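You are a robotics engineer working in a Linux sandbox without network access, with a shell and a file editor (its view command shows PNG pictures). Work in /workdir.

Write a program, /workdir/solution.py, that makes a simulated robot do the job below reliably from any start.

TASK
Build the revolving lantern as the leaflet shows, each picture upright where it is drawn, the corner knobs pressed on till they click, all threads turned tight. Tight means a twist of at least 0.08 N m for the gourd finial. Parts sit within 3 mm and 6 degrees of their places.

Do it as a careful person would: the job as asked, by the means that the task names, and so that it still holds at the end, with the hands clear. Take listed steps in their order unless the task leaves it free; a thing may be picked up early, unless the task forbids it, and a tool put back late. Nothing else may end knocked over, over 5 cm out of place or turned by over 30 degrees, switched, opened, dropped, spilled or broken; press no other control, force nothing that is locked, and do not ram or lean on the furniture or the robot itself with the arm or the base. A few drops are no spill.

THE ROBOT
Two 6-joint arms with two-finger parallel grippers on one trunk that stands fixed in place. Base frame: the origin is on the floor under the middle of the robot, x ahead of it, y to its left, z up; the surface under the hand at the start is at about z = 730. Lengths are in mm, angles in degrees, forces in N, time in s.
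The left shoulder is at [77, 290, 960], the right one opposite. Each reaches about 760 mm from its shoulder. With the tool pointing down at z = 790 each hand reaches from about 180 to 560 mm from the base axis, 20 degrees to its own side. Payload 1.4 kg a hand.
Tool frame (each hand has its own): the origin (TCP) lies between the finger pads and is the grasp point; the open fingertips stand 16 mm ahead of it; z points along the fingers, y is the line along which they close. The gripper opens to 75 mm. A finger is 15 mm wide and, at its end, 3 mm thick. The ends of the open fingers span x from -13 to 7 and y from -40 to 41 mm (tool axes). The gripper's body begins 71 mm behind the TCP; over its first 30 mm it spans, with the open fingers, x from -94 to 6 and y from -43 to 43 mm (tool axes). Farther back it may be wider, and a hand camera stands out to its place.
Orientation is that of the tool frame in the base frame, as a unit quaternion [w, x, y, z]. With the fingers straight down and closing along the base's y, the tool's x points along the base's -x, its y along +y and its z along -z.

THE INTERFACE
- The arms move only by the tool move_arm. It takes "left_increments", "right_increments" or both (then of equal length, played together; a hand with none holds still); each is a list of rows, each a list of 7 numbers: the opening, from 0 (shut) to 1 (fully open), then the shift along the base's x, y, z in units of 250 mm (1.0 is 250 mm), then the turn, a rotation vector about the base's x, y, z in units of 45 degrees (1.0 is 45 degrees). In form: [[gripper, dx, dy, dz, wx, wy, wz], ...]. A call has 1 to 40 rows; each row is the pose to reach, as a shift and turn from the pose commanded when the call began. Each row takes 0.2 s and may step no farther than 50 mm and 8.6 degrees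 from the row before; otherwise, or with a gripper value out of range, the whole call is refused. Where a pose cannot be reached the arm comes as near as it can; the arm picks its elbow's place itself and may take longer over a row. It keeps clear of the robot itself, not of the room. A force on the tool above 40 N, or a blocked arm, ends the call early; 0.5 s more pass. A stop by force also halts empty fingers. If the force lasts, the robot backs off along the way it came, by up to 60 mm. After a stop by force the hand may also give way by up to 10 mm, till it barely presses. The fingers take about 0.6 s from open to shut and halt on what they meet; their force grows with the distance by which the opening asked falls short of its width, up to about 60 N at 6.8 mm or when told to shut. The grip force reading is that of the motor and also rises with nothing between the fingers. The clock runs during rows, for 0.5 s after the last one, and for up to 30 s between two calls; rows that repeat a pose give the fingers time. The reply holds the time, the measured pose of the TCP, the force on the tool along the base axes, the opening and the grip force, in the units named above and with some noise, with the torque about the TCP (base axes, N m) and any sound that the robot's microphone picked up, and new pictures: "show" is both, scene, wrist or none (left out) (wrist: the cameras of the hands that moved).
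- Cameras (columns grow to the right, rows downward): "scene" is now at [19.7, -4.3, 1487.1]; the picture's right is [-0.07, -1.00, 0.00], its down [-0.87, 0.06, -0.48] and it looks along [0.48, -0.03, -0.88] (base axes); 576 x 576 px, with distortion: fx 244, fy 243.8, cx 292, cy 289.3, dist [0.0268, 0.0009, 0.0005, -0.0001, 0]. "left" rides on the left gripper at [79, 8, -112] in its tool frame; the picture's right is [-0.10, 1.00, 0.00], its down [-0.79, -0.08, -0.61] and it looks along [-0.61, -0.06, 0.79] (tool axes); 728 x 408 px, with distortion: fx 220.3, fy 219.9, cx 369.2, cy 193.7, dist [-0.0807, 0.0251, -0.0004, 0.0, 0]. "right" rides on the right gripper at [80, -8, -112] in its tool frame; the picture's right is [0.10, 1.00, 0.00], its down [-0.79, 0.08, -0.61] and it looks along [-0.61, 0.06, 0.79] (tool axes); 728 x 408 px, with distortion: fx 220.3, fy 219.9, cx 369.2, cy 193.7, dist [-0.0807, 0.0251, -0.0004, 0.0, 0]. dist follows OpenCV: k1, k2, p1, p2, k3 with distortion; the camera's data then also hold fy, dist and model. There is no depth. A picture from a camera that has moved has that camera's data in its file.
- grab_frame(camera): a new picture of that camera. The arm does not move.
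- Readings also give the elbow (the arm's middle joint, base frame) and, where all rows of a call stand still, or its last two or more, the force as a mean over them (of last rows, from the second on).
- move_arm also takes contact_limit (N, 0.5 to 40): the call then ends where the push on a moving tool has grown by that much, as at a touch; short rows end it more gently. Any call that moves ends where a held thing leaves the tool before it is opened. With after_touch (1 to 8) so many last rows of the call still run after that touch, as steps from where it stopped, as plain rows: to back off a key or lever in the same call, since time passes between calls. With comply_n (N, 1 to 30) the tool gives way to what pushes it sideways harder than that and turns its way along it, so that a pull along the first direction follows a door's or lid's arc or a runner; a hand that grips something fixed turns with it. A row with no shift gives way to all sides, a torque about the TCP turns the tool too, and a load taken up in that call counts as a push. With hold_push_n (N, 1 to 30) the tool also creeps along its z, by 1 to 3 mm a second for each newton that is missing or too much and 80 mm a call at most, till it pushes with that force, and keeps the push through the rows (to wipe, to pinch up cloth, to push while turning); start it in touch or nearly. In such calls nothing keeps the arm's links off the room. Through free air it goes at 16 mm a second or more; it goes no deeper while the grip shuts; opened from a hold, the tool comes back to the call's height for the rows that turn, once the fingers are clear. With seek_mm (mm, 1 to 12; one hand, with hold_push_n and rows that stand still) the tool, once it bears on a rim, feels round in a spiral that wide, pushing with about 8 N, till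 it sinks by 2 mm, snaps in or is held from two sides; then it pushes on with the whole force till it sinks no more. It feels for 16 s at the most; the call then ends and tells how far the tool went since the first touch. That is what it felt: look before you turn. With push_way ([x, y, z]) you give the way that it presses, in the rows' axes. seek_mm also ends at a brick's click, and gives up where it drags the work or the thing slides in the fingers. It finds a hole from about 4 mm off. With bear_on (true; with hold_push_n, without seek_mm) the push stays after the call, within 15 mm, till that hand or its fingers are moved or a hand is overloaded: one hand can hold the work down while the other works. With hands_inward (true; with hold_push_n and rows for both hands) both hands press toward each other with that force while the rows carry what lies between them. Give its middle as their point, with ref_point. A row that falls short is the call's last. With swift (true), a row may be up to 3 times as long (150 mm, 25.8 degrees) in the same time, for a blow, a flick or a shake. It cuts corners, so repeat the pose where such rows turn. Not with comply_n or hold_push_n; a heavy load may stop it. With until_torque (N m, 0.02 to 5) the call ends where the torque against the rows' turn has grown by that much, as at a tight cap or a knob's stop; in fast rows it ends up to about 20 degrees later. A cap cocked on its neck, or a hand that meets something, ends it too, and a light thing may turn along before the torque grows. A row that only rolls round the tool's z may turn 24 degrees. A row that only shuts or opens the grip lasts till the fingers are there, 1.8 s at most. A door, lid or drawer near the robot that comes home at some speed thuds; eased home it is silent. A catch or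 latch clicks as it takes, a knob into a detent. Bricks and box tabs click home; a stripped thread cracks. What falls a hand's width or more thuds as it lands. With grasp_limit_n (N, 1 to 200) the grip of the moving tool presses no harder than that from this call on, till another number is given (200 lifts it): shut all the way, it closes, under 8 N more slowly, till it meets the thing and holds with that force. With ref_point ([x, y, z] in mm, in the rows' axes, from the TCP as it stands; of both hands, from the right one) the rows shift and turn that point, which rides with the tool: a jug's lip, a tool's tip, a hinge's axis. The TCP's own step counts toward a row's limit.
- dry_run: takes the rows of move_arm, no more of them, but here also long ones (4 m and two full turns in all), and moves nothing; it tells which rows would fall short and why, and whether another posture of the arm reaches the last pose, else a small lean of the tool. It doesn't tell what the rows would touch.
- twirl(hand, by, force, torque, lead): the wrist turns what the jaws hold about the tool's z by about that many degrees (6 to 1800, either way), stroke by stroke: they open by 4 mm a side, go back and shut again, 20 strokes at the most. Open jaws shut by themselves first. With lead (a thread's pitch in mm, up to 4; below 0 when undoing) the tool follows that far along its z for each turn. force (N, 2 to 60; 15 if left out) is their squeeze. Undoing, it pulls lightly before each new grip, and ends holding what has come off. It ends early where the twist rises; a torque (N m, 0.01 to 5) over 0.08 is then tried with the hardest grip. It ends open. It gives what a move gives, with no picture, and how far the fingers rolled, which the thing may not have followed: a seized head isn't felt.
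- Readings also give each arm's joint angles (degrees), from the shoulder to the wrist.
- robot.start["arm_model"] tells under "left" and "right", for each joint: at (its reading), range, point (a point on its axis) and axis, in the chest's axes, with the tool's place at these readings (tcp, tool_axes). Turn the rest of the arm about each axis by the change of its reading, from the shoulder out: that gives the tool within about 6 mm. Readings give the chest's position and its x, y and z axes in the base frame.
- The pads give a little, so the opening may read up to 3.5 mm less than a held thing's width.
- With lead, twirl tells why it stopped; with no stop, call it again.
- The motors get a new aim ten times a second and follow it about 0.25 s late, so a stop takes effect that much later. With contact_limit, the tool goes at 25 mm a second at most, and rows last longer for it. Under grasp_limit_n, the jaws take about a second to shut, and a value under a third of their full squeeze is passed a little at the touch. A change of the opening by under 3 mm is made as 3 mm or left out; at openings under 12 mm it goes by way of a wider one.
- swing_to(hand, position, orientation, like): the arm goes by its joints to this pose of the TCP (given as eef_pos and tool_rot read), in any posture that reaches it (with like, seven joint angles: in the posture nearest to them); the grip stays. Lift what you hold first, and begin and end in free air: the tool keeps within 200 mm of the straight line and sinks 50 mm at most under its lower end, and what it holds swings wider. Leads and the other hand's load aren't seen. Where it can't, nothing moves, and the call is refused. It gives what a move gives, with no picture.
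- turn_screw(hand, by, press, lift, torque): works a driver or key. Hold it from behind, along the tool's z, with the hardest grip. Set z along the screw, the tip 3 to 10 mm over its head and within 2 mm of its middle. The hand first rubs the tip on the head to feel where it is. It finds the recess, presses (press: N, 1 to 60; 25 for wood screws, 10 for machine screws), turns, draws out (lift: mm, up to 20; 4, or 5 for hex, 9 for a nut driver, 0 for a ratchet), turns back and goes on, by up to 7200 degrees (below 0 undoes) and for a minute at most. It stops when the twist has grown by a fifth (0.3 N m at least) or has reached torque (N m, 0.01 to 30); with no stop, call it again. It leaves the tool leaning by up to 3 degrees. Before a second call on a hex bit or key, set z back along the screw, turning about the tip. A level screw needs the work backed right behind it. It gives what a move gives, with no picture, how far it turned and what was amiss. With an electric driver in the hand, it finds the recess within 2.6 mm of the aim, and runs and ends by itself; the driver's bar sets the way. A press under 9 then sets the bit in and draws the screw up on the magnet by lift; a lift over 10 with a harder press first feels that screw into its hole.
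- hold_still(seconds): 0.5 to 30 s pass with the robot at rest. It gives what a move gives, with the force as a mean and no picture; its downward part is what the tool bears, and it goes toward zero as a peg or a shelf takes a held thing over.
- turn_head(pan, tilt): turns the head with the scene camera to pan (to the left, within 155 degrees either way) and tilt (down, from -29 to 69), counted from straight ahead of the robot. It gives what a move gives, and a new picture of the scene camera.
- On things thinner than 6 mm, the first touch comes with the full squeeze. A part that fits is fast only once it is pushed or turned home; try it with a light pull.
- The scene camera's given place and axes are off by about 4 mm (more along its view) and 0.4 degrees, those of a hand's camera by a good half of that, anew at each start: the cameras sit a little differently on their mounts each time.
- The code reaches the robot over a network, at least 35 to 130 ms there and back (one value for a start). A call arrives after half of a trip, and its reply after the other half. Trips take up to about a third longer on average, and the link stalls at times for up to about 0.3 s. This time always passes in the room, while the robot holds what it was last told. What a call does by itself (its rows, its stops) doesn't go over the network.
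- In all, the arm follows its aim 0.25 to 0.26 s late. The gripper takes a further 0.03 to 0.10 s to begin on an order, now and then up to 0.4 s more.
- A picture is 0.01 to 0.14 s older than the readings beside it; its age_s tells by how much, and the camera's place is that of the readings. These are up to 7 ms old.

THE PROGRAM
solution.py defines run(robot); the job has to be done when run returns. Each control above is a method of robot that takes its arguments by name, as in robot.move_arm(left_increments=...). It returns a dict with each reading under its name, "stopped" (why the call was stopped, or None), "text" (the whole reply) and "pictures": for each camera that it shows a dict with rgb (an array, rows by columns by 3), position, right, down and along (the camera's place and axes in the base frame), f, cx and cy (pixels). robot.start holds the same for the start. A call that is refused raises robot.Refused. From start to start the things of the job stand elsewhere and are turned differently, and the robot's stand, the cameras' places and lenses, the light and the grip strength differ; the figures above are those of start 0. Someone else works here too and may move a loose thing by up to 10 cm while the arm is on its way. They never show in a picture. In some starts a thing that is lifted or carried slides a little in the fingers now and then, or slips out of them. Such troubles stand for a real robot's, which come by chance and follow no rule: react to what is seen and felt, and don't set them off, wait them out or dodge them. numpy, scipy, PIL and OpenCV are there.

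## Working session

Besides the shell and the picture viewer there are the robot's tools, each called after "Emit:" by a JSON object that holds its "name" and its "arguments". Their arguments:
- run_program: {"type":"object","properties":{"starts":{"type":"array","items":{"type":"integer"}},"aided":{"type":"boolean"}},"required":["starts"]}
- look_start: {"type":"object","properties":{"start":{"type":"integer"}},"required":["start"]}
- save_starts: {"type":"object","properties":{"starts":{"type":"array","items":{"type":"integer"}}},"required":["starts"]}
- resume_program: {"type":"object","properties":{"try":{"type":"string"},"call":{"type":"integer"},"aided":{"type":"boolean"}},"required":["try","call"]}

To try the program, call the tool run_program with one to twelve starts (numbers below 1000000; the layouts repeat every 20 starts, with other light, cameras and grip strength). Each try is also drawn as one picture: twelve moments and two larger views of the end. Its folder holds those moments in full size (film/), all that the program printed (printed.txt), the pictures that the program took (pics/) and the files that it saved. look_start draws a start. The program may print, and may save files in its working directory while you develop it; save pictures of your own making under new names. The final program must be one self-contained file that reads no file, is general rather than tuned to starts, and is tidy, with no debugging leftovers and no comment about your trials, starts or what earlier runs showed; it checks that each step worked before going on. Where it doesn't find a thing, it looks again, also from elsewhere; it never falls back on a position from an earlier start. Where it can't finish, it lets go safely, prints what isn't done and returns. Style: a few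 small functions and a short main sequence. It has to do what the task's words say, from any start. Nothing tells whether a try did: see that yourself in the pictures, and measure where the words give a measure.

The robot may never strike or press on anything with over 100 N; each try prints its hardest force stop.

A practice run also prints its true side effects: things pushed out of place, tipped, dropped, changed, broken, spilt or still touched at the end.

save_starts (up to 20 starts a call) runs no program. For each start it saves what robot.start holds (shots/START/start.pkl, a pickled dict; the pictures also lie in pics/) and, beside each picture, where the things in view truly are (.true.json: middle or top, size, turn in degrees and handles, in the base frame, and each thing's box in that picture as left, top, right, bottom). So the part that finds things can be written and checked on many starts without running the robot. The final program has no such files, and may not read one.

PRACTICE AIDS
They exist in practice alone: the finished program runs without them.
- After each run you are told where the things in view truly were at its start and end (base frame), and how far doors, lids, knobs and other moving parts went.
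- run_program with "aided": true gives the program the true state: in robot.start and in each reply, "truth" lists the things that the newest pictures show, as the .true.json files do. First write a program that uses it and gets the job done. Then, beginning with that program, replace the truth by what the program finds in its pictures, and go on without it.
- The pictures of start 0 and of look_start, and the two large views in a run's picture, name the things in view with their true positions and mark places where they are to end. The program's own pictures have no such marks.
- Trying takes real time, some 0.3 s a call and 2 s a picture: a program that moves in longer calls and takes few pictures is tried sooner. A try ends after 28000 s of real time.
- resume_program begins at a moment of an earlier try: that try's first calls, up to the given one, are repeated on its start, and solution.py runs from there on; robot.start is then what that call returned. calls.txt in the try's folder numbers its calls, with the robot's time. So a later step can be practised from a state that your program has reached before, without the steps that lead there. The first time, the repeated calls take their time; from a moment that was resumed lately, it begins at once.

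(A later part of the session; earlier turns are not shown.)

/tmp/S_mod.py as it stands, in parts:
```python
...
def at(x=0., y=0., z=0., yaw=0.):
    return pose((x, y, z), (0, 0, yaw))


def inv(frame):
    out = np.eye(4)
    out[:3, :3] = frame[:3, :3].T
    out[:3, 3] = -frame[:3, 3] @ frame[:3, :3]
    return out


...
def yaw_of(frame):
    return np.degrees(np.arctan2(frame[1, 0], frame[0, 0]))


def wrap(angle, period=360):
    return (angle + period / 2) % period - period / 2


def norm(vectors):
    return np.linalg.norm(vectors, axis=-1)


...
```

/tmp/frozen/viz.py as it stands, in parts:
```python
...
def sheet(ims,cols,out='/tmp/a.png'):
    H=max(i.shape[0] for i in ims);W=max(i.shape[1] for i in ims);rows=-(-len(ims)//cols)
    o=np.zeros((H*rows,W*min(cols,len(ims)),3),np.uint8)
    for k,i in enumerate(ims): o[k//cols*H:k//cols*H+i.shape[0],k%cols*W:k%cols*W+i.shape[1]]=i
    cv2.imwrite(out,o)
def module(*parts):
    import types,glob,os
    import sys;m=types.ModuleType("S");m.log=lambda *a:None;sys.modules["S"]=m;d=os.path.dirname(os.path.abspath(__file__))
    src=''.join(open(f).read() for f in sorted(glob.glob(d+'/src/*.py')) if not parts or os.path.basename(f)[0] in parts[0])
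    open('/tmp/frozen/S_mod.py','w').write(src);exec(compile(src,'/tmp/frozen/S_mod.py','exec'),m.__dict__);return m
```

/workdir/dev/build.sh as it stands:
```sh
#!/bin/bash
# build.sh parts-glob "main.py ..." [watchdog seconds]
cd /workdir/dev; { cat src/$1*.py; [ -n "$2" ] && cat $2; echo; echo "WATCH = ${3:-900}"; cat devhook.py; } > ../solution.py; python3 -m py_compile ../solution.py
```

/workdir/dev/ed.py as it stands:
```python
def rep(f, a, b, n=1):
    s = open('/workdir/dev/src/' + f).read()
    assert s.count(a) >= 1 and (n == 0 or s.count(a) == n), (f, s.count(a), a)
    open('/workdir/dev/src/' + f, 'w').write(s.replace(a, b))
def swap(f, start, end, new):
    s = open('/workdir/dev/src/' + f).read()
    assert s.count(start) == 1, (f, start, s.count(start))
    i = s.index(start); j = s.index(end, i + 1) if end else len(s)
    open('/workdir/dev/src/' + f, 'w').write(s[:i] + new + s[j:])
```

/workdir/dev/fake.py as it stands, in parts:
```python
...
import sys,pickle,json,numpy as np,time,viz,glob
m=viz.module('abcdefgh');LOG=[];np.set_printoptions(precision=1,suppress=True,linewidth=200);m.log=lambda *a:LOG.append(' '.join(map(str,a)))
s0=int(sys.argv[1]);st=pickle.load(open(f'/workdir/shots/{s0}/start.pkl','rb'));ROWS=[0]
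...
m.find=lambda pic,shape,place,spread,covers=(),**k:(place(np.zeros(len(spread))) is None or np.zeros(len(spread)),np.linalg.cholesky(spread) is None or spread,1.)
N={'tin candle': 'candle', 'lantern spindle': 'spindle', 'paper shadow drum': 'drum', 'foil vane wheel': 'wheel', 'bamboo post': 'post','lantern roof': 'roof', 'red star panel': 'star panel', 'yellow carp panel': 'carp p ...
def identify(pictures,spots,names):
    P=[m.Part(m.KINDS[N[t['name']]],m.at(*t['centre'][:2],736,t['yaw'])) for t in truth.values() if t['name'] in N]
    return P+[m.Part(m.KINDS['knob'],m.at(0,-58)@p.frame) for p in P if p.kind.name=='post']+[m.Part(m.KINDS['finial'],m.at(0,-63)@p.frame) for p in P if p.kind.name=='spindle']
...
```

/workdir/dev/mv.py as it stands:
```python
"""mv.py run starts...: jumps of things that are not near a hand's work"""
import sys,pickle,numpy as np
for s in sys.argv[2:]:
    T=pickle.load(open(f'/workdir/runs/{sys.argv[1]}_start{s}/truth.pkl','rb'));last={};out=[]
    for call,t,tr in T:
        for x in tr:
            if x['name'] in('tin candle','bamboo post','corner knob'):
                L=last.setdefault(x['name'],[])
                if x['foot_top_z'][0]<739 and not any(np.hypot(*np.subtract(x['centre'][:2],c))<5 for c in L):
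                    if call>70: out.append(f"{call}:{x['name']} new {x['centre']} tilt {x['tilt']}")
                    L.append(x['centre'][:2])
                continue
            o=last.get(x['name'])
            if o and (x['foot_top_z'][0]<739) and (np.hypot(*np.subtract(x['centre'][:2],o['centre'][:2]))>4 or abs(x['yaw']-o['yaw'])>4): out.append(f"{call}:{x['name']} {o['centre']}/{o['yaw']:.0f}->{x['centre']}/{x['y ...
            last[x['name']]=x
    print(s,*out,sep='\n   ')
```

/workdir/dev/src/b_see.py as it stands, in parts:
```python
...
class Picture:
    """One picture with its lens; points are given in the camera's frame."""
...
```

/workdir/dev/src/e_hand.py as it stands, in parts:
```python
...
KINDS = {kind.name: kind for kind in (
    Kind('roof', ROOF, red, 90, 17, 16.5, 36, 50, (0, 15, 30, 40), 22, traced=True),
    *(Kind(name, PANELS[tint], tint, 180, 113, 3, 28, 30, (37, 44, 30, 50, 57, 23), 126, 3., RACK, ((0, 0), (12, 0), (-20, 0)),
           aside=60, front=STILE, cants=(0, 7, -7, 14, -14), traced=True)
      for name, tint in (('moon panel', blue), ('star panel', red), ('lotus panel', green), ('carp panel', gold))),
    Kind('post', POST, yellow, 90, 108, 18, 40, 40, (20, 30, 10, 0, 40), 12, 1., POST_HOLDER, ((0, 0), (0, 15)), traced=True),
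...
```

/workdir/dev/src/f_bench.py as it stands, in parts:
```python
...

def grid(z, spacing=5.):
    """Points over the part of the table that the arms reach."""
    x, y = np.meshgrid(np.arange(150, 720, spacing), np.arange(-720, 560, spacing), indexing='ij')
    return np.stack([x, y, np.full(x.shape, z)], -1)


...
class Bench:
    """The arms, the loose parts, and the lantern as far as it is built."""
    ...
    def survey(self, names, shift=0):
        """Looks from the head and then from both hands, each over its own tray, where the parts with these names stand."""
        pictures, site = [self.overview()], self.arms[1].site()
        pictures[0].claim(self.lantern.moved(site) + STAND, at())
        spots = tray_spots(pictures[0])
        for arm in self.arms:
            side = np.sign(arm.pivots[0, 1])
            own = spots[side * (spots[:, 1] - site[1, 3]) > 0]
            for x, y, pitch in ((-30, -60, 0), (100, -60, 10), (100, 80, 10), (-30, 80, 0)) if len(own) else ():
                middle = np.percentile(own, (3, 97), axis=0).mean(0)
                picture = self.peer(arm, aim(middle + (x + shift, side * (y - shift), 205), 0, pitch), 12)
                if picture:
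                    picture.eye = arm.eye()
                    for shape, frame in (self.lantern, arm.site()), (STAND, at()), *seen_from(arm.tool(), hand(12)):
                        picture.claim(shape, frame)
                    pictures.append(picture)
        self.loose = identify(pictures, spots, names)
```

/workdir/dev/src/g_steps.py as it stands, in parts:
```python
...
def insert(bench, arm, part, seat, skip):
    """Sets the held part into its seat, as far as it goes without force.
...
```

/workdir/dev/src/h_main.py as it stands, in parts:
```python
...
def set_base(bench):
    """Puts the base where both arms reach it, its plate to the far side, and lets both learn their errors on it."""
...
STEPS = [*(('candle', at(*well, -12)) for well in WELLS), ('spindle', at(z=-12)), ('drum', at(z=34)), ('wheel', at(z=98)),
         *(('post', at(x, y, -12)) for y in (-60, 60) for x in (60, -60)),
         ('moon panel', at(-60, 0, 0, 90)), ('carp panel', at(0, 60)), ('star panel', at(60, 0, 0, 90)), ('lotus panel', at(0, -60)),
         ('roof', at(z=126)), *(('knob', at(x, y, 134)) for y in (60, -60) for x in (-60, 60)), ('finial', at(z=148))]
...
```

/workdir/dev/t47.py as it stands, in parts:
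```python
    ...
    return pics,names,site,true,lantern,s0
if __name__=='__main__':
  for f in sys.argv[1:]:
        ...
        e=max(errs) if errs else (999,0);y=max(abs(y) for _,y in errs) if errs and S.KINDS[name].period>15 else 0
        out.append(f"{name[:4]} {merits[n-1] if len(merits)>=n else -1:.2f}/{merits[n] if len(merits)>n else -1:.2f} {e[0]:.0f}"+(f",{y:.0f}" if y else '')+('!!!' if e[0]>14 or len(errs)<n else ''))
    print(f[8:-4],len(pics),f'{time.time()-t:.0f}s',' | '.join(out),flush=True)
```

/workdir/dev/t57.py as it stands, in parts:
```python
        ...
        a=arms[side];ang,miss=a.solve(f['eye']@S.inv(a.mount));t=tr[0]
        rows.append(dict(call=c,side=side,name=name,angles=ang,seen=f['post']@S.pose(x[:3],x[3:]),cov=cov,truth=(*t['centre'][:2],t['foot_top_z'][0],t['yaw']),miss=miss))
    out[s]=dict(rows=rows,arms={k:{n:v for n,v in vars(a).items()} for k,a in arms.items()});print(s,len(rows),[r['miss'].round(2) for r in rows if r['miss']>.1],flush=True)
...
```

```bash
cd /workdir/dev; cat > idt.py <<'E'
"""identify test: idt.py [-v idx,idx] files..."""
import pickle,sys,cv2,numpy as np,glob,viz,time,types,json
S=viz.module('abcdefgh');np.set_printoptions(precision=2,suppress=True,linewidth=200)
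N={'tin candle': 'candle', 'lantern spindle': 'spindle', 'paper shadow drum': 'drum', 'foil vane wheel': 'wheel', 'bamboo post': 'post','lantern roof': 'roof', 'red star panel': 'star panel', 'yellow carp panel': 'carp panel','blue moon panel': 'moon panel', 'green lotus panel': 'lotus panel'}
def gather(TR):
    true=[]
    for t in TR:
        if t['name'] in N and t['foot_top_z'][0]<740 and not any(n==N[t['name']] and np.linalg.norm(fr[:2,3]-t['centre'][:2])<15 for n,fr in true): true.append((N[t['name']],S.at(*t['centre'][:2],736,t['yaw'])))
    return true
def load(f):
    D=pickle.load(open(f,'rb'));pics=[]
    for rgb,focal,middle,dist,eye,free in D['pics']:
        pics.append(S.Picture(dict(rgb=rgb,f=focal[0],fy=focal[1],cx=middle[0],cy=middle[1],dist=dist,position=eye[:3,3],right=eye[:3,0],down=eye[:3,1],along=eye[:3,2])));pics[-1].free=free.astype('f4')
    true=gather([t for _,_,tr in D['truth'] for t in tr])
    g=min(glob.glob(f[:f.rindex('/')]+'/view*.pkl'),key=lambda g:int(g.split('view')[-1][:-4]))
    for n,fr in gather([t for _,_,tr in pickle.load(open(g,'rb'))['truth'] for t in tr]):
        if n=='post': true.append(('knob',S.at(0,-58)@fr))
        if n=='spindle': true.append(('finial',S.at(0,-63)@fr))
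    return pics,D['spots'],D['names'],true
if __name__=='__main__':
  args=sys.argv[1:];sel=None
  if args[0]=='-v': sel=eval(args[1]);args=args[2:]
  for f in args:
    pics,spots,names,true=load(f)
    if sel: pics=[pics[i] for i in sel if i<len(pics)]
    L=[];S.log=lambda *a:L.append(a)
    t=time.time();parts=S.identify(pics,spots,names);out=[]
    for _,name,merits in L:
        n=names.count(name);errs=[]
        for p in parts:
            if p.kind.name==name:
                c=[(np.linalg.norm(fr[:2,3]-p.frame[:2,3]),S.wrap(S.yaw_of(S.inv(fr)@p.frame),p.kind.period)) for m,fr in true if m==name]
                errs.append(min(c) if c else (-1,0))
        e=max(errs) if errs else (999,0);y=max(abs(y) for _,y in errs) if errs and S.KINDS[name].period>15 else 0
        out.append(f"{name[:4]} {merits[n-1] if len(merits)>=n else -1:.2f}/{merits[n] if len(merits)>n else -1:.2f} {e[0]:.0f}"+(f",{y:.0f}" if y else '')+('!!!' if e[0]>14 or len(errs)<n else ''))
    print(f[8:-4].replace('start','').replace('view',''),len(pics),f'{time.time()-t:.0f}s','|'.join(out),flush=True)
E
export OMP_NUM_THREADS=1 OPENBLAS_NUM_THREADS=1; R=../runs/038_start; (python3 idt.py ${R}0/view79.pkl ${R}2/view92.pkl ${R}4/view79.pkl ${R}5/view80.pkl > /tmp/o1 2>&1 &  python3 idt.py ${R}6/view79.pkl ${R}9/view91.pkl ${R}13/view91.pkl ${R}17/view80.pkl > /tmp/o2 2>&1; wait); cat /tmp/o1 /tmp/o2
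```

```text
038_0/79 9 25s roof 1.35/0.34 3,0|moon 0.58/0.27 4,1|star 0.90/0.70 3,1|lotu 1.09/0.31 2,1|carp 1.01/0.25 3,0|post 0.86/0.28 3,5|whee 1.30/0.12 5|drum 0.24/0.07 5|spin 1.23/0.46 2|cand 1.07/0.57 4|fini 0.98/0.56 4|knob 0.66/0.11 2
038_2/92 9 28s roof 1.37/0.25 3,1|moon 0.47/-0.05 4,0|star 0.71/0.39 0,1|lotu 0.77/0.14 1,3|carp 0.81/0.23 0,0|post 0.78/0.26 3,4|whee 1.01/-0.14 4|drum 0.30/0.08 131!!!|spin 0.78/0.47 10|cand 1.07/1.00 2|fini 0.88/0.41 3|knob 0.47/0.04 6
038_4/79 9 29s roof 1.01/0.16 5,1|moon 0.43/-0.01 8,1|star 0.81/0.46 2,1|lotu 0.88/0.22 3,3|carp 0.88/0.25 2,2|post 0.89/0.22 5,6|whee 1.12/0.01 5|drum 0.15/0.04 6|spin 0.97/0.64 0|cand 0.82/0.44 3|fini 0.86/0.45 5|knob 0.65/0.23 2
038_5/80 9 30s roof 0.75/0.09 4,0|moon 0.20/0.12 2,1|star 0.56/0.31 2,1|lotu 0.62/0.14 5,3|carp 0.66/0.26 4,3|post 0.68/0.30 9,9|whee 1.13/-0.14 5|drum 0.33/0.11 6|spin 1.41/0.54 2|cand 0.91/0.63 4|fini 0.98/0.43 2|knob 0.89/0.03 7
038_6/79 9 26s roof 0.92/0.17 4,0|moon 0.12/0.04 3,2|star 0.68/0.44 3,0|lotu 0.64/0.21 3,4|carp 0.91/0.25 2,2|post 0.67/0.19 7,7|whee 0.86/-0.02 4|drum 0.38/0.05 123!!!|spin 0.58/0.58 21!!!|cand 0.68/0.65 218!!!|fini 0.55/0.50 4|knob 0.46/0.16 8
038_9/91 9 29s roof 1.14/0.26 2,0|moon 0.42/-0.06 1,0|star 0.80/0.46 2,1|lotu 1.06/0.17 2,2|carp 0.96/0.35 2,2|post 0.80/0.28 3,7|whee 1.12/-0.14 5|drum 0.38/0.21 118!!!|spin 0.99/0.62 1|cand 0.94/0.87 3|fini 0.83/0.39 3|knob 0.54/0.04 13
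038_13/91 9 28s roof 1.38/0.25 1,1|moon 0.02/0.01 30,42!!!|star 0.93/0.50 2,2|lotu 0.96/0.48 2,2|carp 0.21/0.20 69,7!!!|post 1.08/0.33 3,14|whee 1.34/-0.09 3|drum 0.42/0.14 4|spin 1.47/0.54 1|cand 1.27/0.66 3|fini 1.27/0.66 3|knob 1.10/0.02 5
038_17/80 9 29s roof 1.18/0.23 1,0|moon 0.41/-0.04 4,0|star 0.77/0.41 4,0|lotu 0.76/0.22 3,2|carp 0.80/0.36 3,2|post 0.79/0.29 6,4|whee 0.97/-0.01 1|drum 0.33/0.17 1|spin 1.09/0.47 6|cand 0.92/0.56 2|fini 0.86/0.48 2|knob 0.67/0.20 6
```

```bash
cd /workdir/dev; cat > idv.py <<'E'
"""per-kind scores by view: idv.py file kinds"""
from idt import *
f=sys.argv[1];pics,spots,names,true=load(f)
_c=S.confirm;R=[]
def confirm(pictures,shape,frame,*a):
    out=_c(pictures,shape,frame,*a);R.append((out[0],out[1][:2,3],S.yaw_of(out[1]),np.array([_c([p],shape,frame,*a)[0] for p in pictures])));return out
def log(_,name,m):
    if name[:4] in sys.argv[2]:
        print(name,[fr[:2,3] for n,fr in true if n==name]);seen=[]
        for r in sorted(R,key=lambda r:-r[0]):
            if all(np.linalg.norm(r[1]-q)>25 for q in seen) and len(seen)<names.count(name)+3: seen.append(r[1]);print(f'   {r[0]:.2f}',r[1].round(),round(r[2]),r[3])
    R.clear()
S.confirm=confirm;S.log=log
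if len(sys.argv)>2: S.identify(pics,spots,names)
ims=[(p.rgb*(.5+.5*p.free[...,None])).clip(0,255).astype('u1')[...,::-1] for p in pics];ims[0]=cv2.resize(ims[0][130:334,110:474],None,fx=2,fy=2);viz.sheet([ims[0]]+[cv2.rotate(i,cv2.ROTATE_180) for i in ims[1:]],3)
E
python3 idv.py ../runs/038_start6/view79.pkl
```

```text
(no output)
```

View /tmp/a.png

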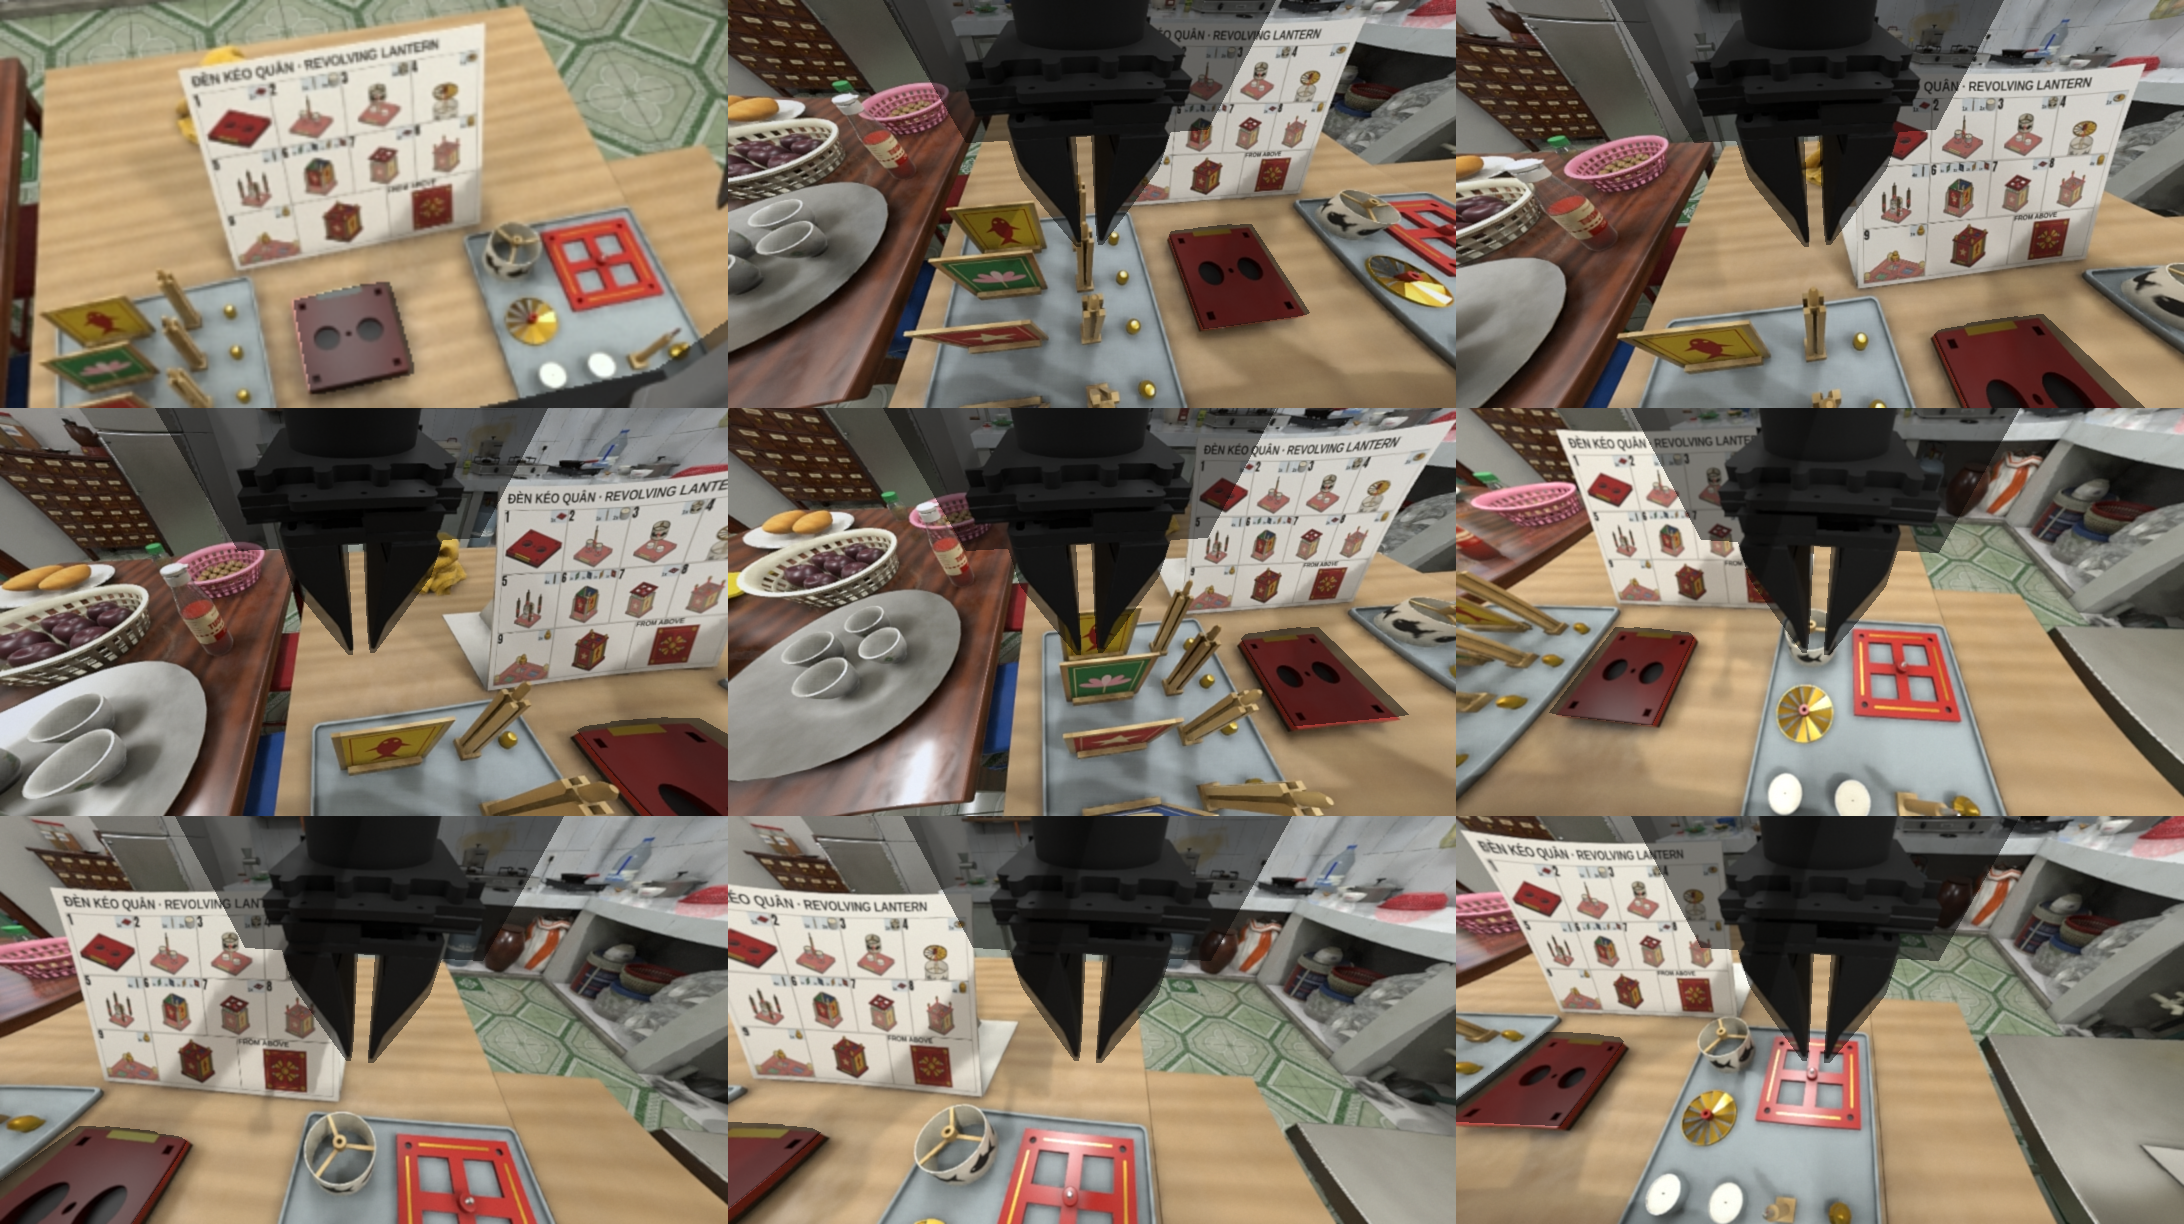

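```bash
cd /workdir/dev; cat > /tmp/q.py <<'E'
import sys;sys.path.insert(0,'/workdir/dev')
from idt import *
for s in (0,2,4,5,6,9,13,17):
    f=min(glob.glob(f'../runs/038_start{s}/view*.pkl'),key=lambda g:int(g.split('view')[-1][:-4]));pics,spots,names,true=load(f);o=[]
    for side in (1,-1):
        P=np.array([fr[:2,3] for n,fr in true if side*(fr[1,3]+55)>0]);own=spots[side*(spots[:,1]+55)>0]
        o.append(f'parts {P.min(0)} {P.max(0)} spots {np.percentile(own,3,axis=0)[:2]} {np.percentile(own,97,axis=0)[:2]}')
    print(s,' | '.join(o).replace('.',''))
E
python3 /tmp/q.py; python3 mv.py 038 0 2 4 5 6 9 13 17 | cut -c1-200 | head -30
```

```text
0 parts [246 155] [460 326] spots [160  80] [540 440] | parts [ 260 -493] [ 470 -290] spots [ 165   -57035] [ 530 -210]
2 parts [292 100] [505 271] spots [205  25] [600 390] | parts [ 310 -543] [ 520 -340] spots [ 220 -610] [ 590 -255]
4 parts [302  50] [518 225] spots [210 -15] [600 345] | parts [ 310 -593] [ 520 -390] spots [ 215 -655] [ 580 -300]
5 parts [396 153] [607 323] spots [310  80] [690 440] | parts [ 410 -514] [ 620 -311] spots [ 325   -59065] [ 685 -230]
6 parts [200  98] [416 273] spots [160  35] [510 405] | parts [ 210 -543] [ 420 -340] spots [ 160 -610] [ 505 -250]
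9 parts [350  83] [566 258] spots [260  15] [650 370] | parts [ 354 -538] [ 564 -335] spots [ 260 -605] [ 620 -245]
13 parts [390 238] [602 412] spots [300 165] [685 525] | parts [ 410 -393] [ 620 -190] spots [ 320 -470] [ 680 -110]
17 parts [290 232] [505 405] spots [200 165] [590 520] | parts [ 310 -393] [ 520 -190] spots [ 220 -455] [595 -95]
0
   23:lantern base [406.0, -85.0, 742.0]/6->[355.0, -57.0, 742.0]/90
   696:lantern base [355.0, -57.0, 742.0]/90->[389.0, -110.0, 742.0]/73
   696:red star panel [369.0, -115.0, 816.0]/12->[282.0, -503.0, 796.0]/-50
   696:blue moon panel [343.0, 3.0, 816.0]/12->[496.0, -89.0, 751.0]/-94
   696:green lotus panel [297.0, -69.0, 816.0]/103->[295.0, -415.0, 815.0]/38
2
   24:lantern base [377.0, -134.0, 742.0]/-99->[341.0, -65.0, 742.0]/32
   36:lantern base [341.0, -65.0, 742.0]/32->[350.0, -62.0, 742.0]/90
   144:tin candle new [347.0, -365.0, 749.0] tilt 0
   144:foil vane wheel [407.0, -350.0, 744.0]/-90->[412.0, -349.0, 744.0]/-91
4
   23:lantern base [370.0, -149.0, 742.0]/179->[348.0, -88.0, 742.0]/91
   695:lantern base [348.0, -89.0, 742.0]/91->[359.0, -97.0, 742.0]/99
   700:corner knob new [380.0, 53.0, 747.0] tilt 0Traceback (most recent call last):
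  File "/workdir/dev/mv.py", line 14, in <module>
    if o and (x['foot_top_z'][0]<739) and (np.hypot(*np.subtract(x['centre'][:2],o['centre'][:2]))>4 or abs(x['yaw']-o['yaw'])>4): out.append(f"{call}:{x['name']} {o['centre']}/{o['yaw']:.0f}->{x['centre']}/{x['yaw']:.0f}")
              ~^^^^^^^^^^^^^^
KeyError: 'foot_top_z'
```

```bash
cd /workdir/dev; python3 - <<'E'
from ed import *
rep('f_bench.py',"""            for x, y, pitch in ((-30, -60, 0), (100, -60, 10), (100, 80, 10), (-30, 80, 0)) if len(own) else ():""","""            for x, y, yaw in TRAY_VIEWS if len(own) else ():""")
rep('f_bench.py',"side * (y - shift), 205), 0, pitch), 12)","side * (y - shift), 215), side * yaw), 12)")
rep('f_bench.py',"\n\n\ndef grid(","""
# From where a hand looks over its tray: ahead of its middle, outward from it, and the yaw.
TRAY_VIEWS = ((-110, -40, 0), (-10, -40, 0), (0, -30, 80), (-60, -60, 45), (-110, 60, 0), (-50, 50, -40))


def grid(""")
E
cat > xsurvey.py <<'E'

def identify(pictures, spots, names):
    return []
def run(robot):
    bench = Bench(robot)
    set_base(bench)
    bench.survey([name for name, _ in STEPS])
    for arm in bench.arms: log('ERR', arm.side, arm.errors, np.sqrt(np.diag(arm.spread)))
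E
./build.sh '[a-h]' xsurvey.py 900
```

```text
(no output)
```

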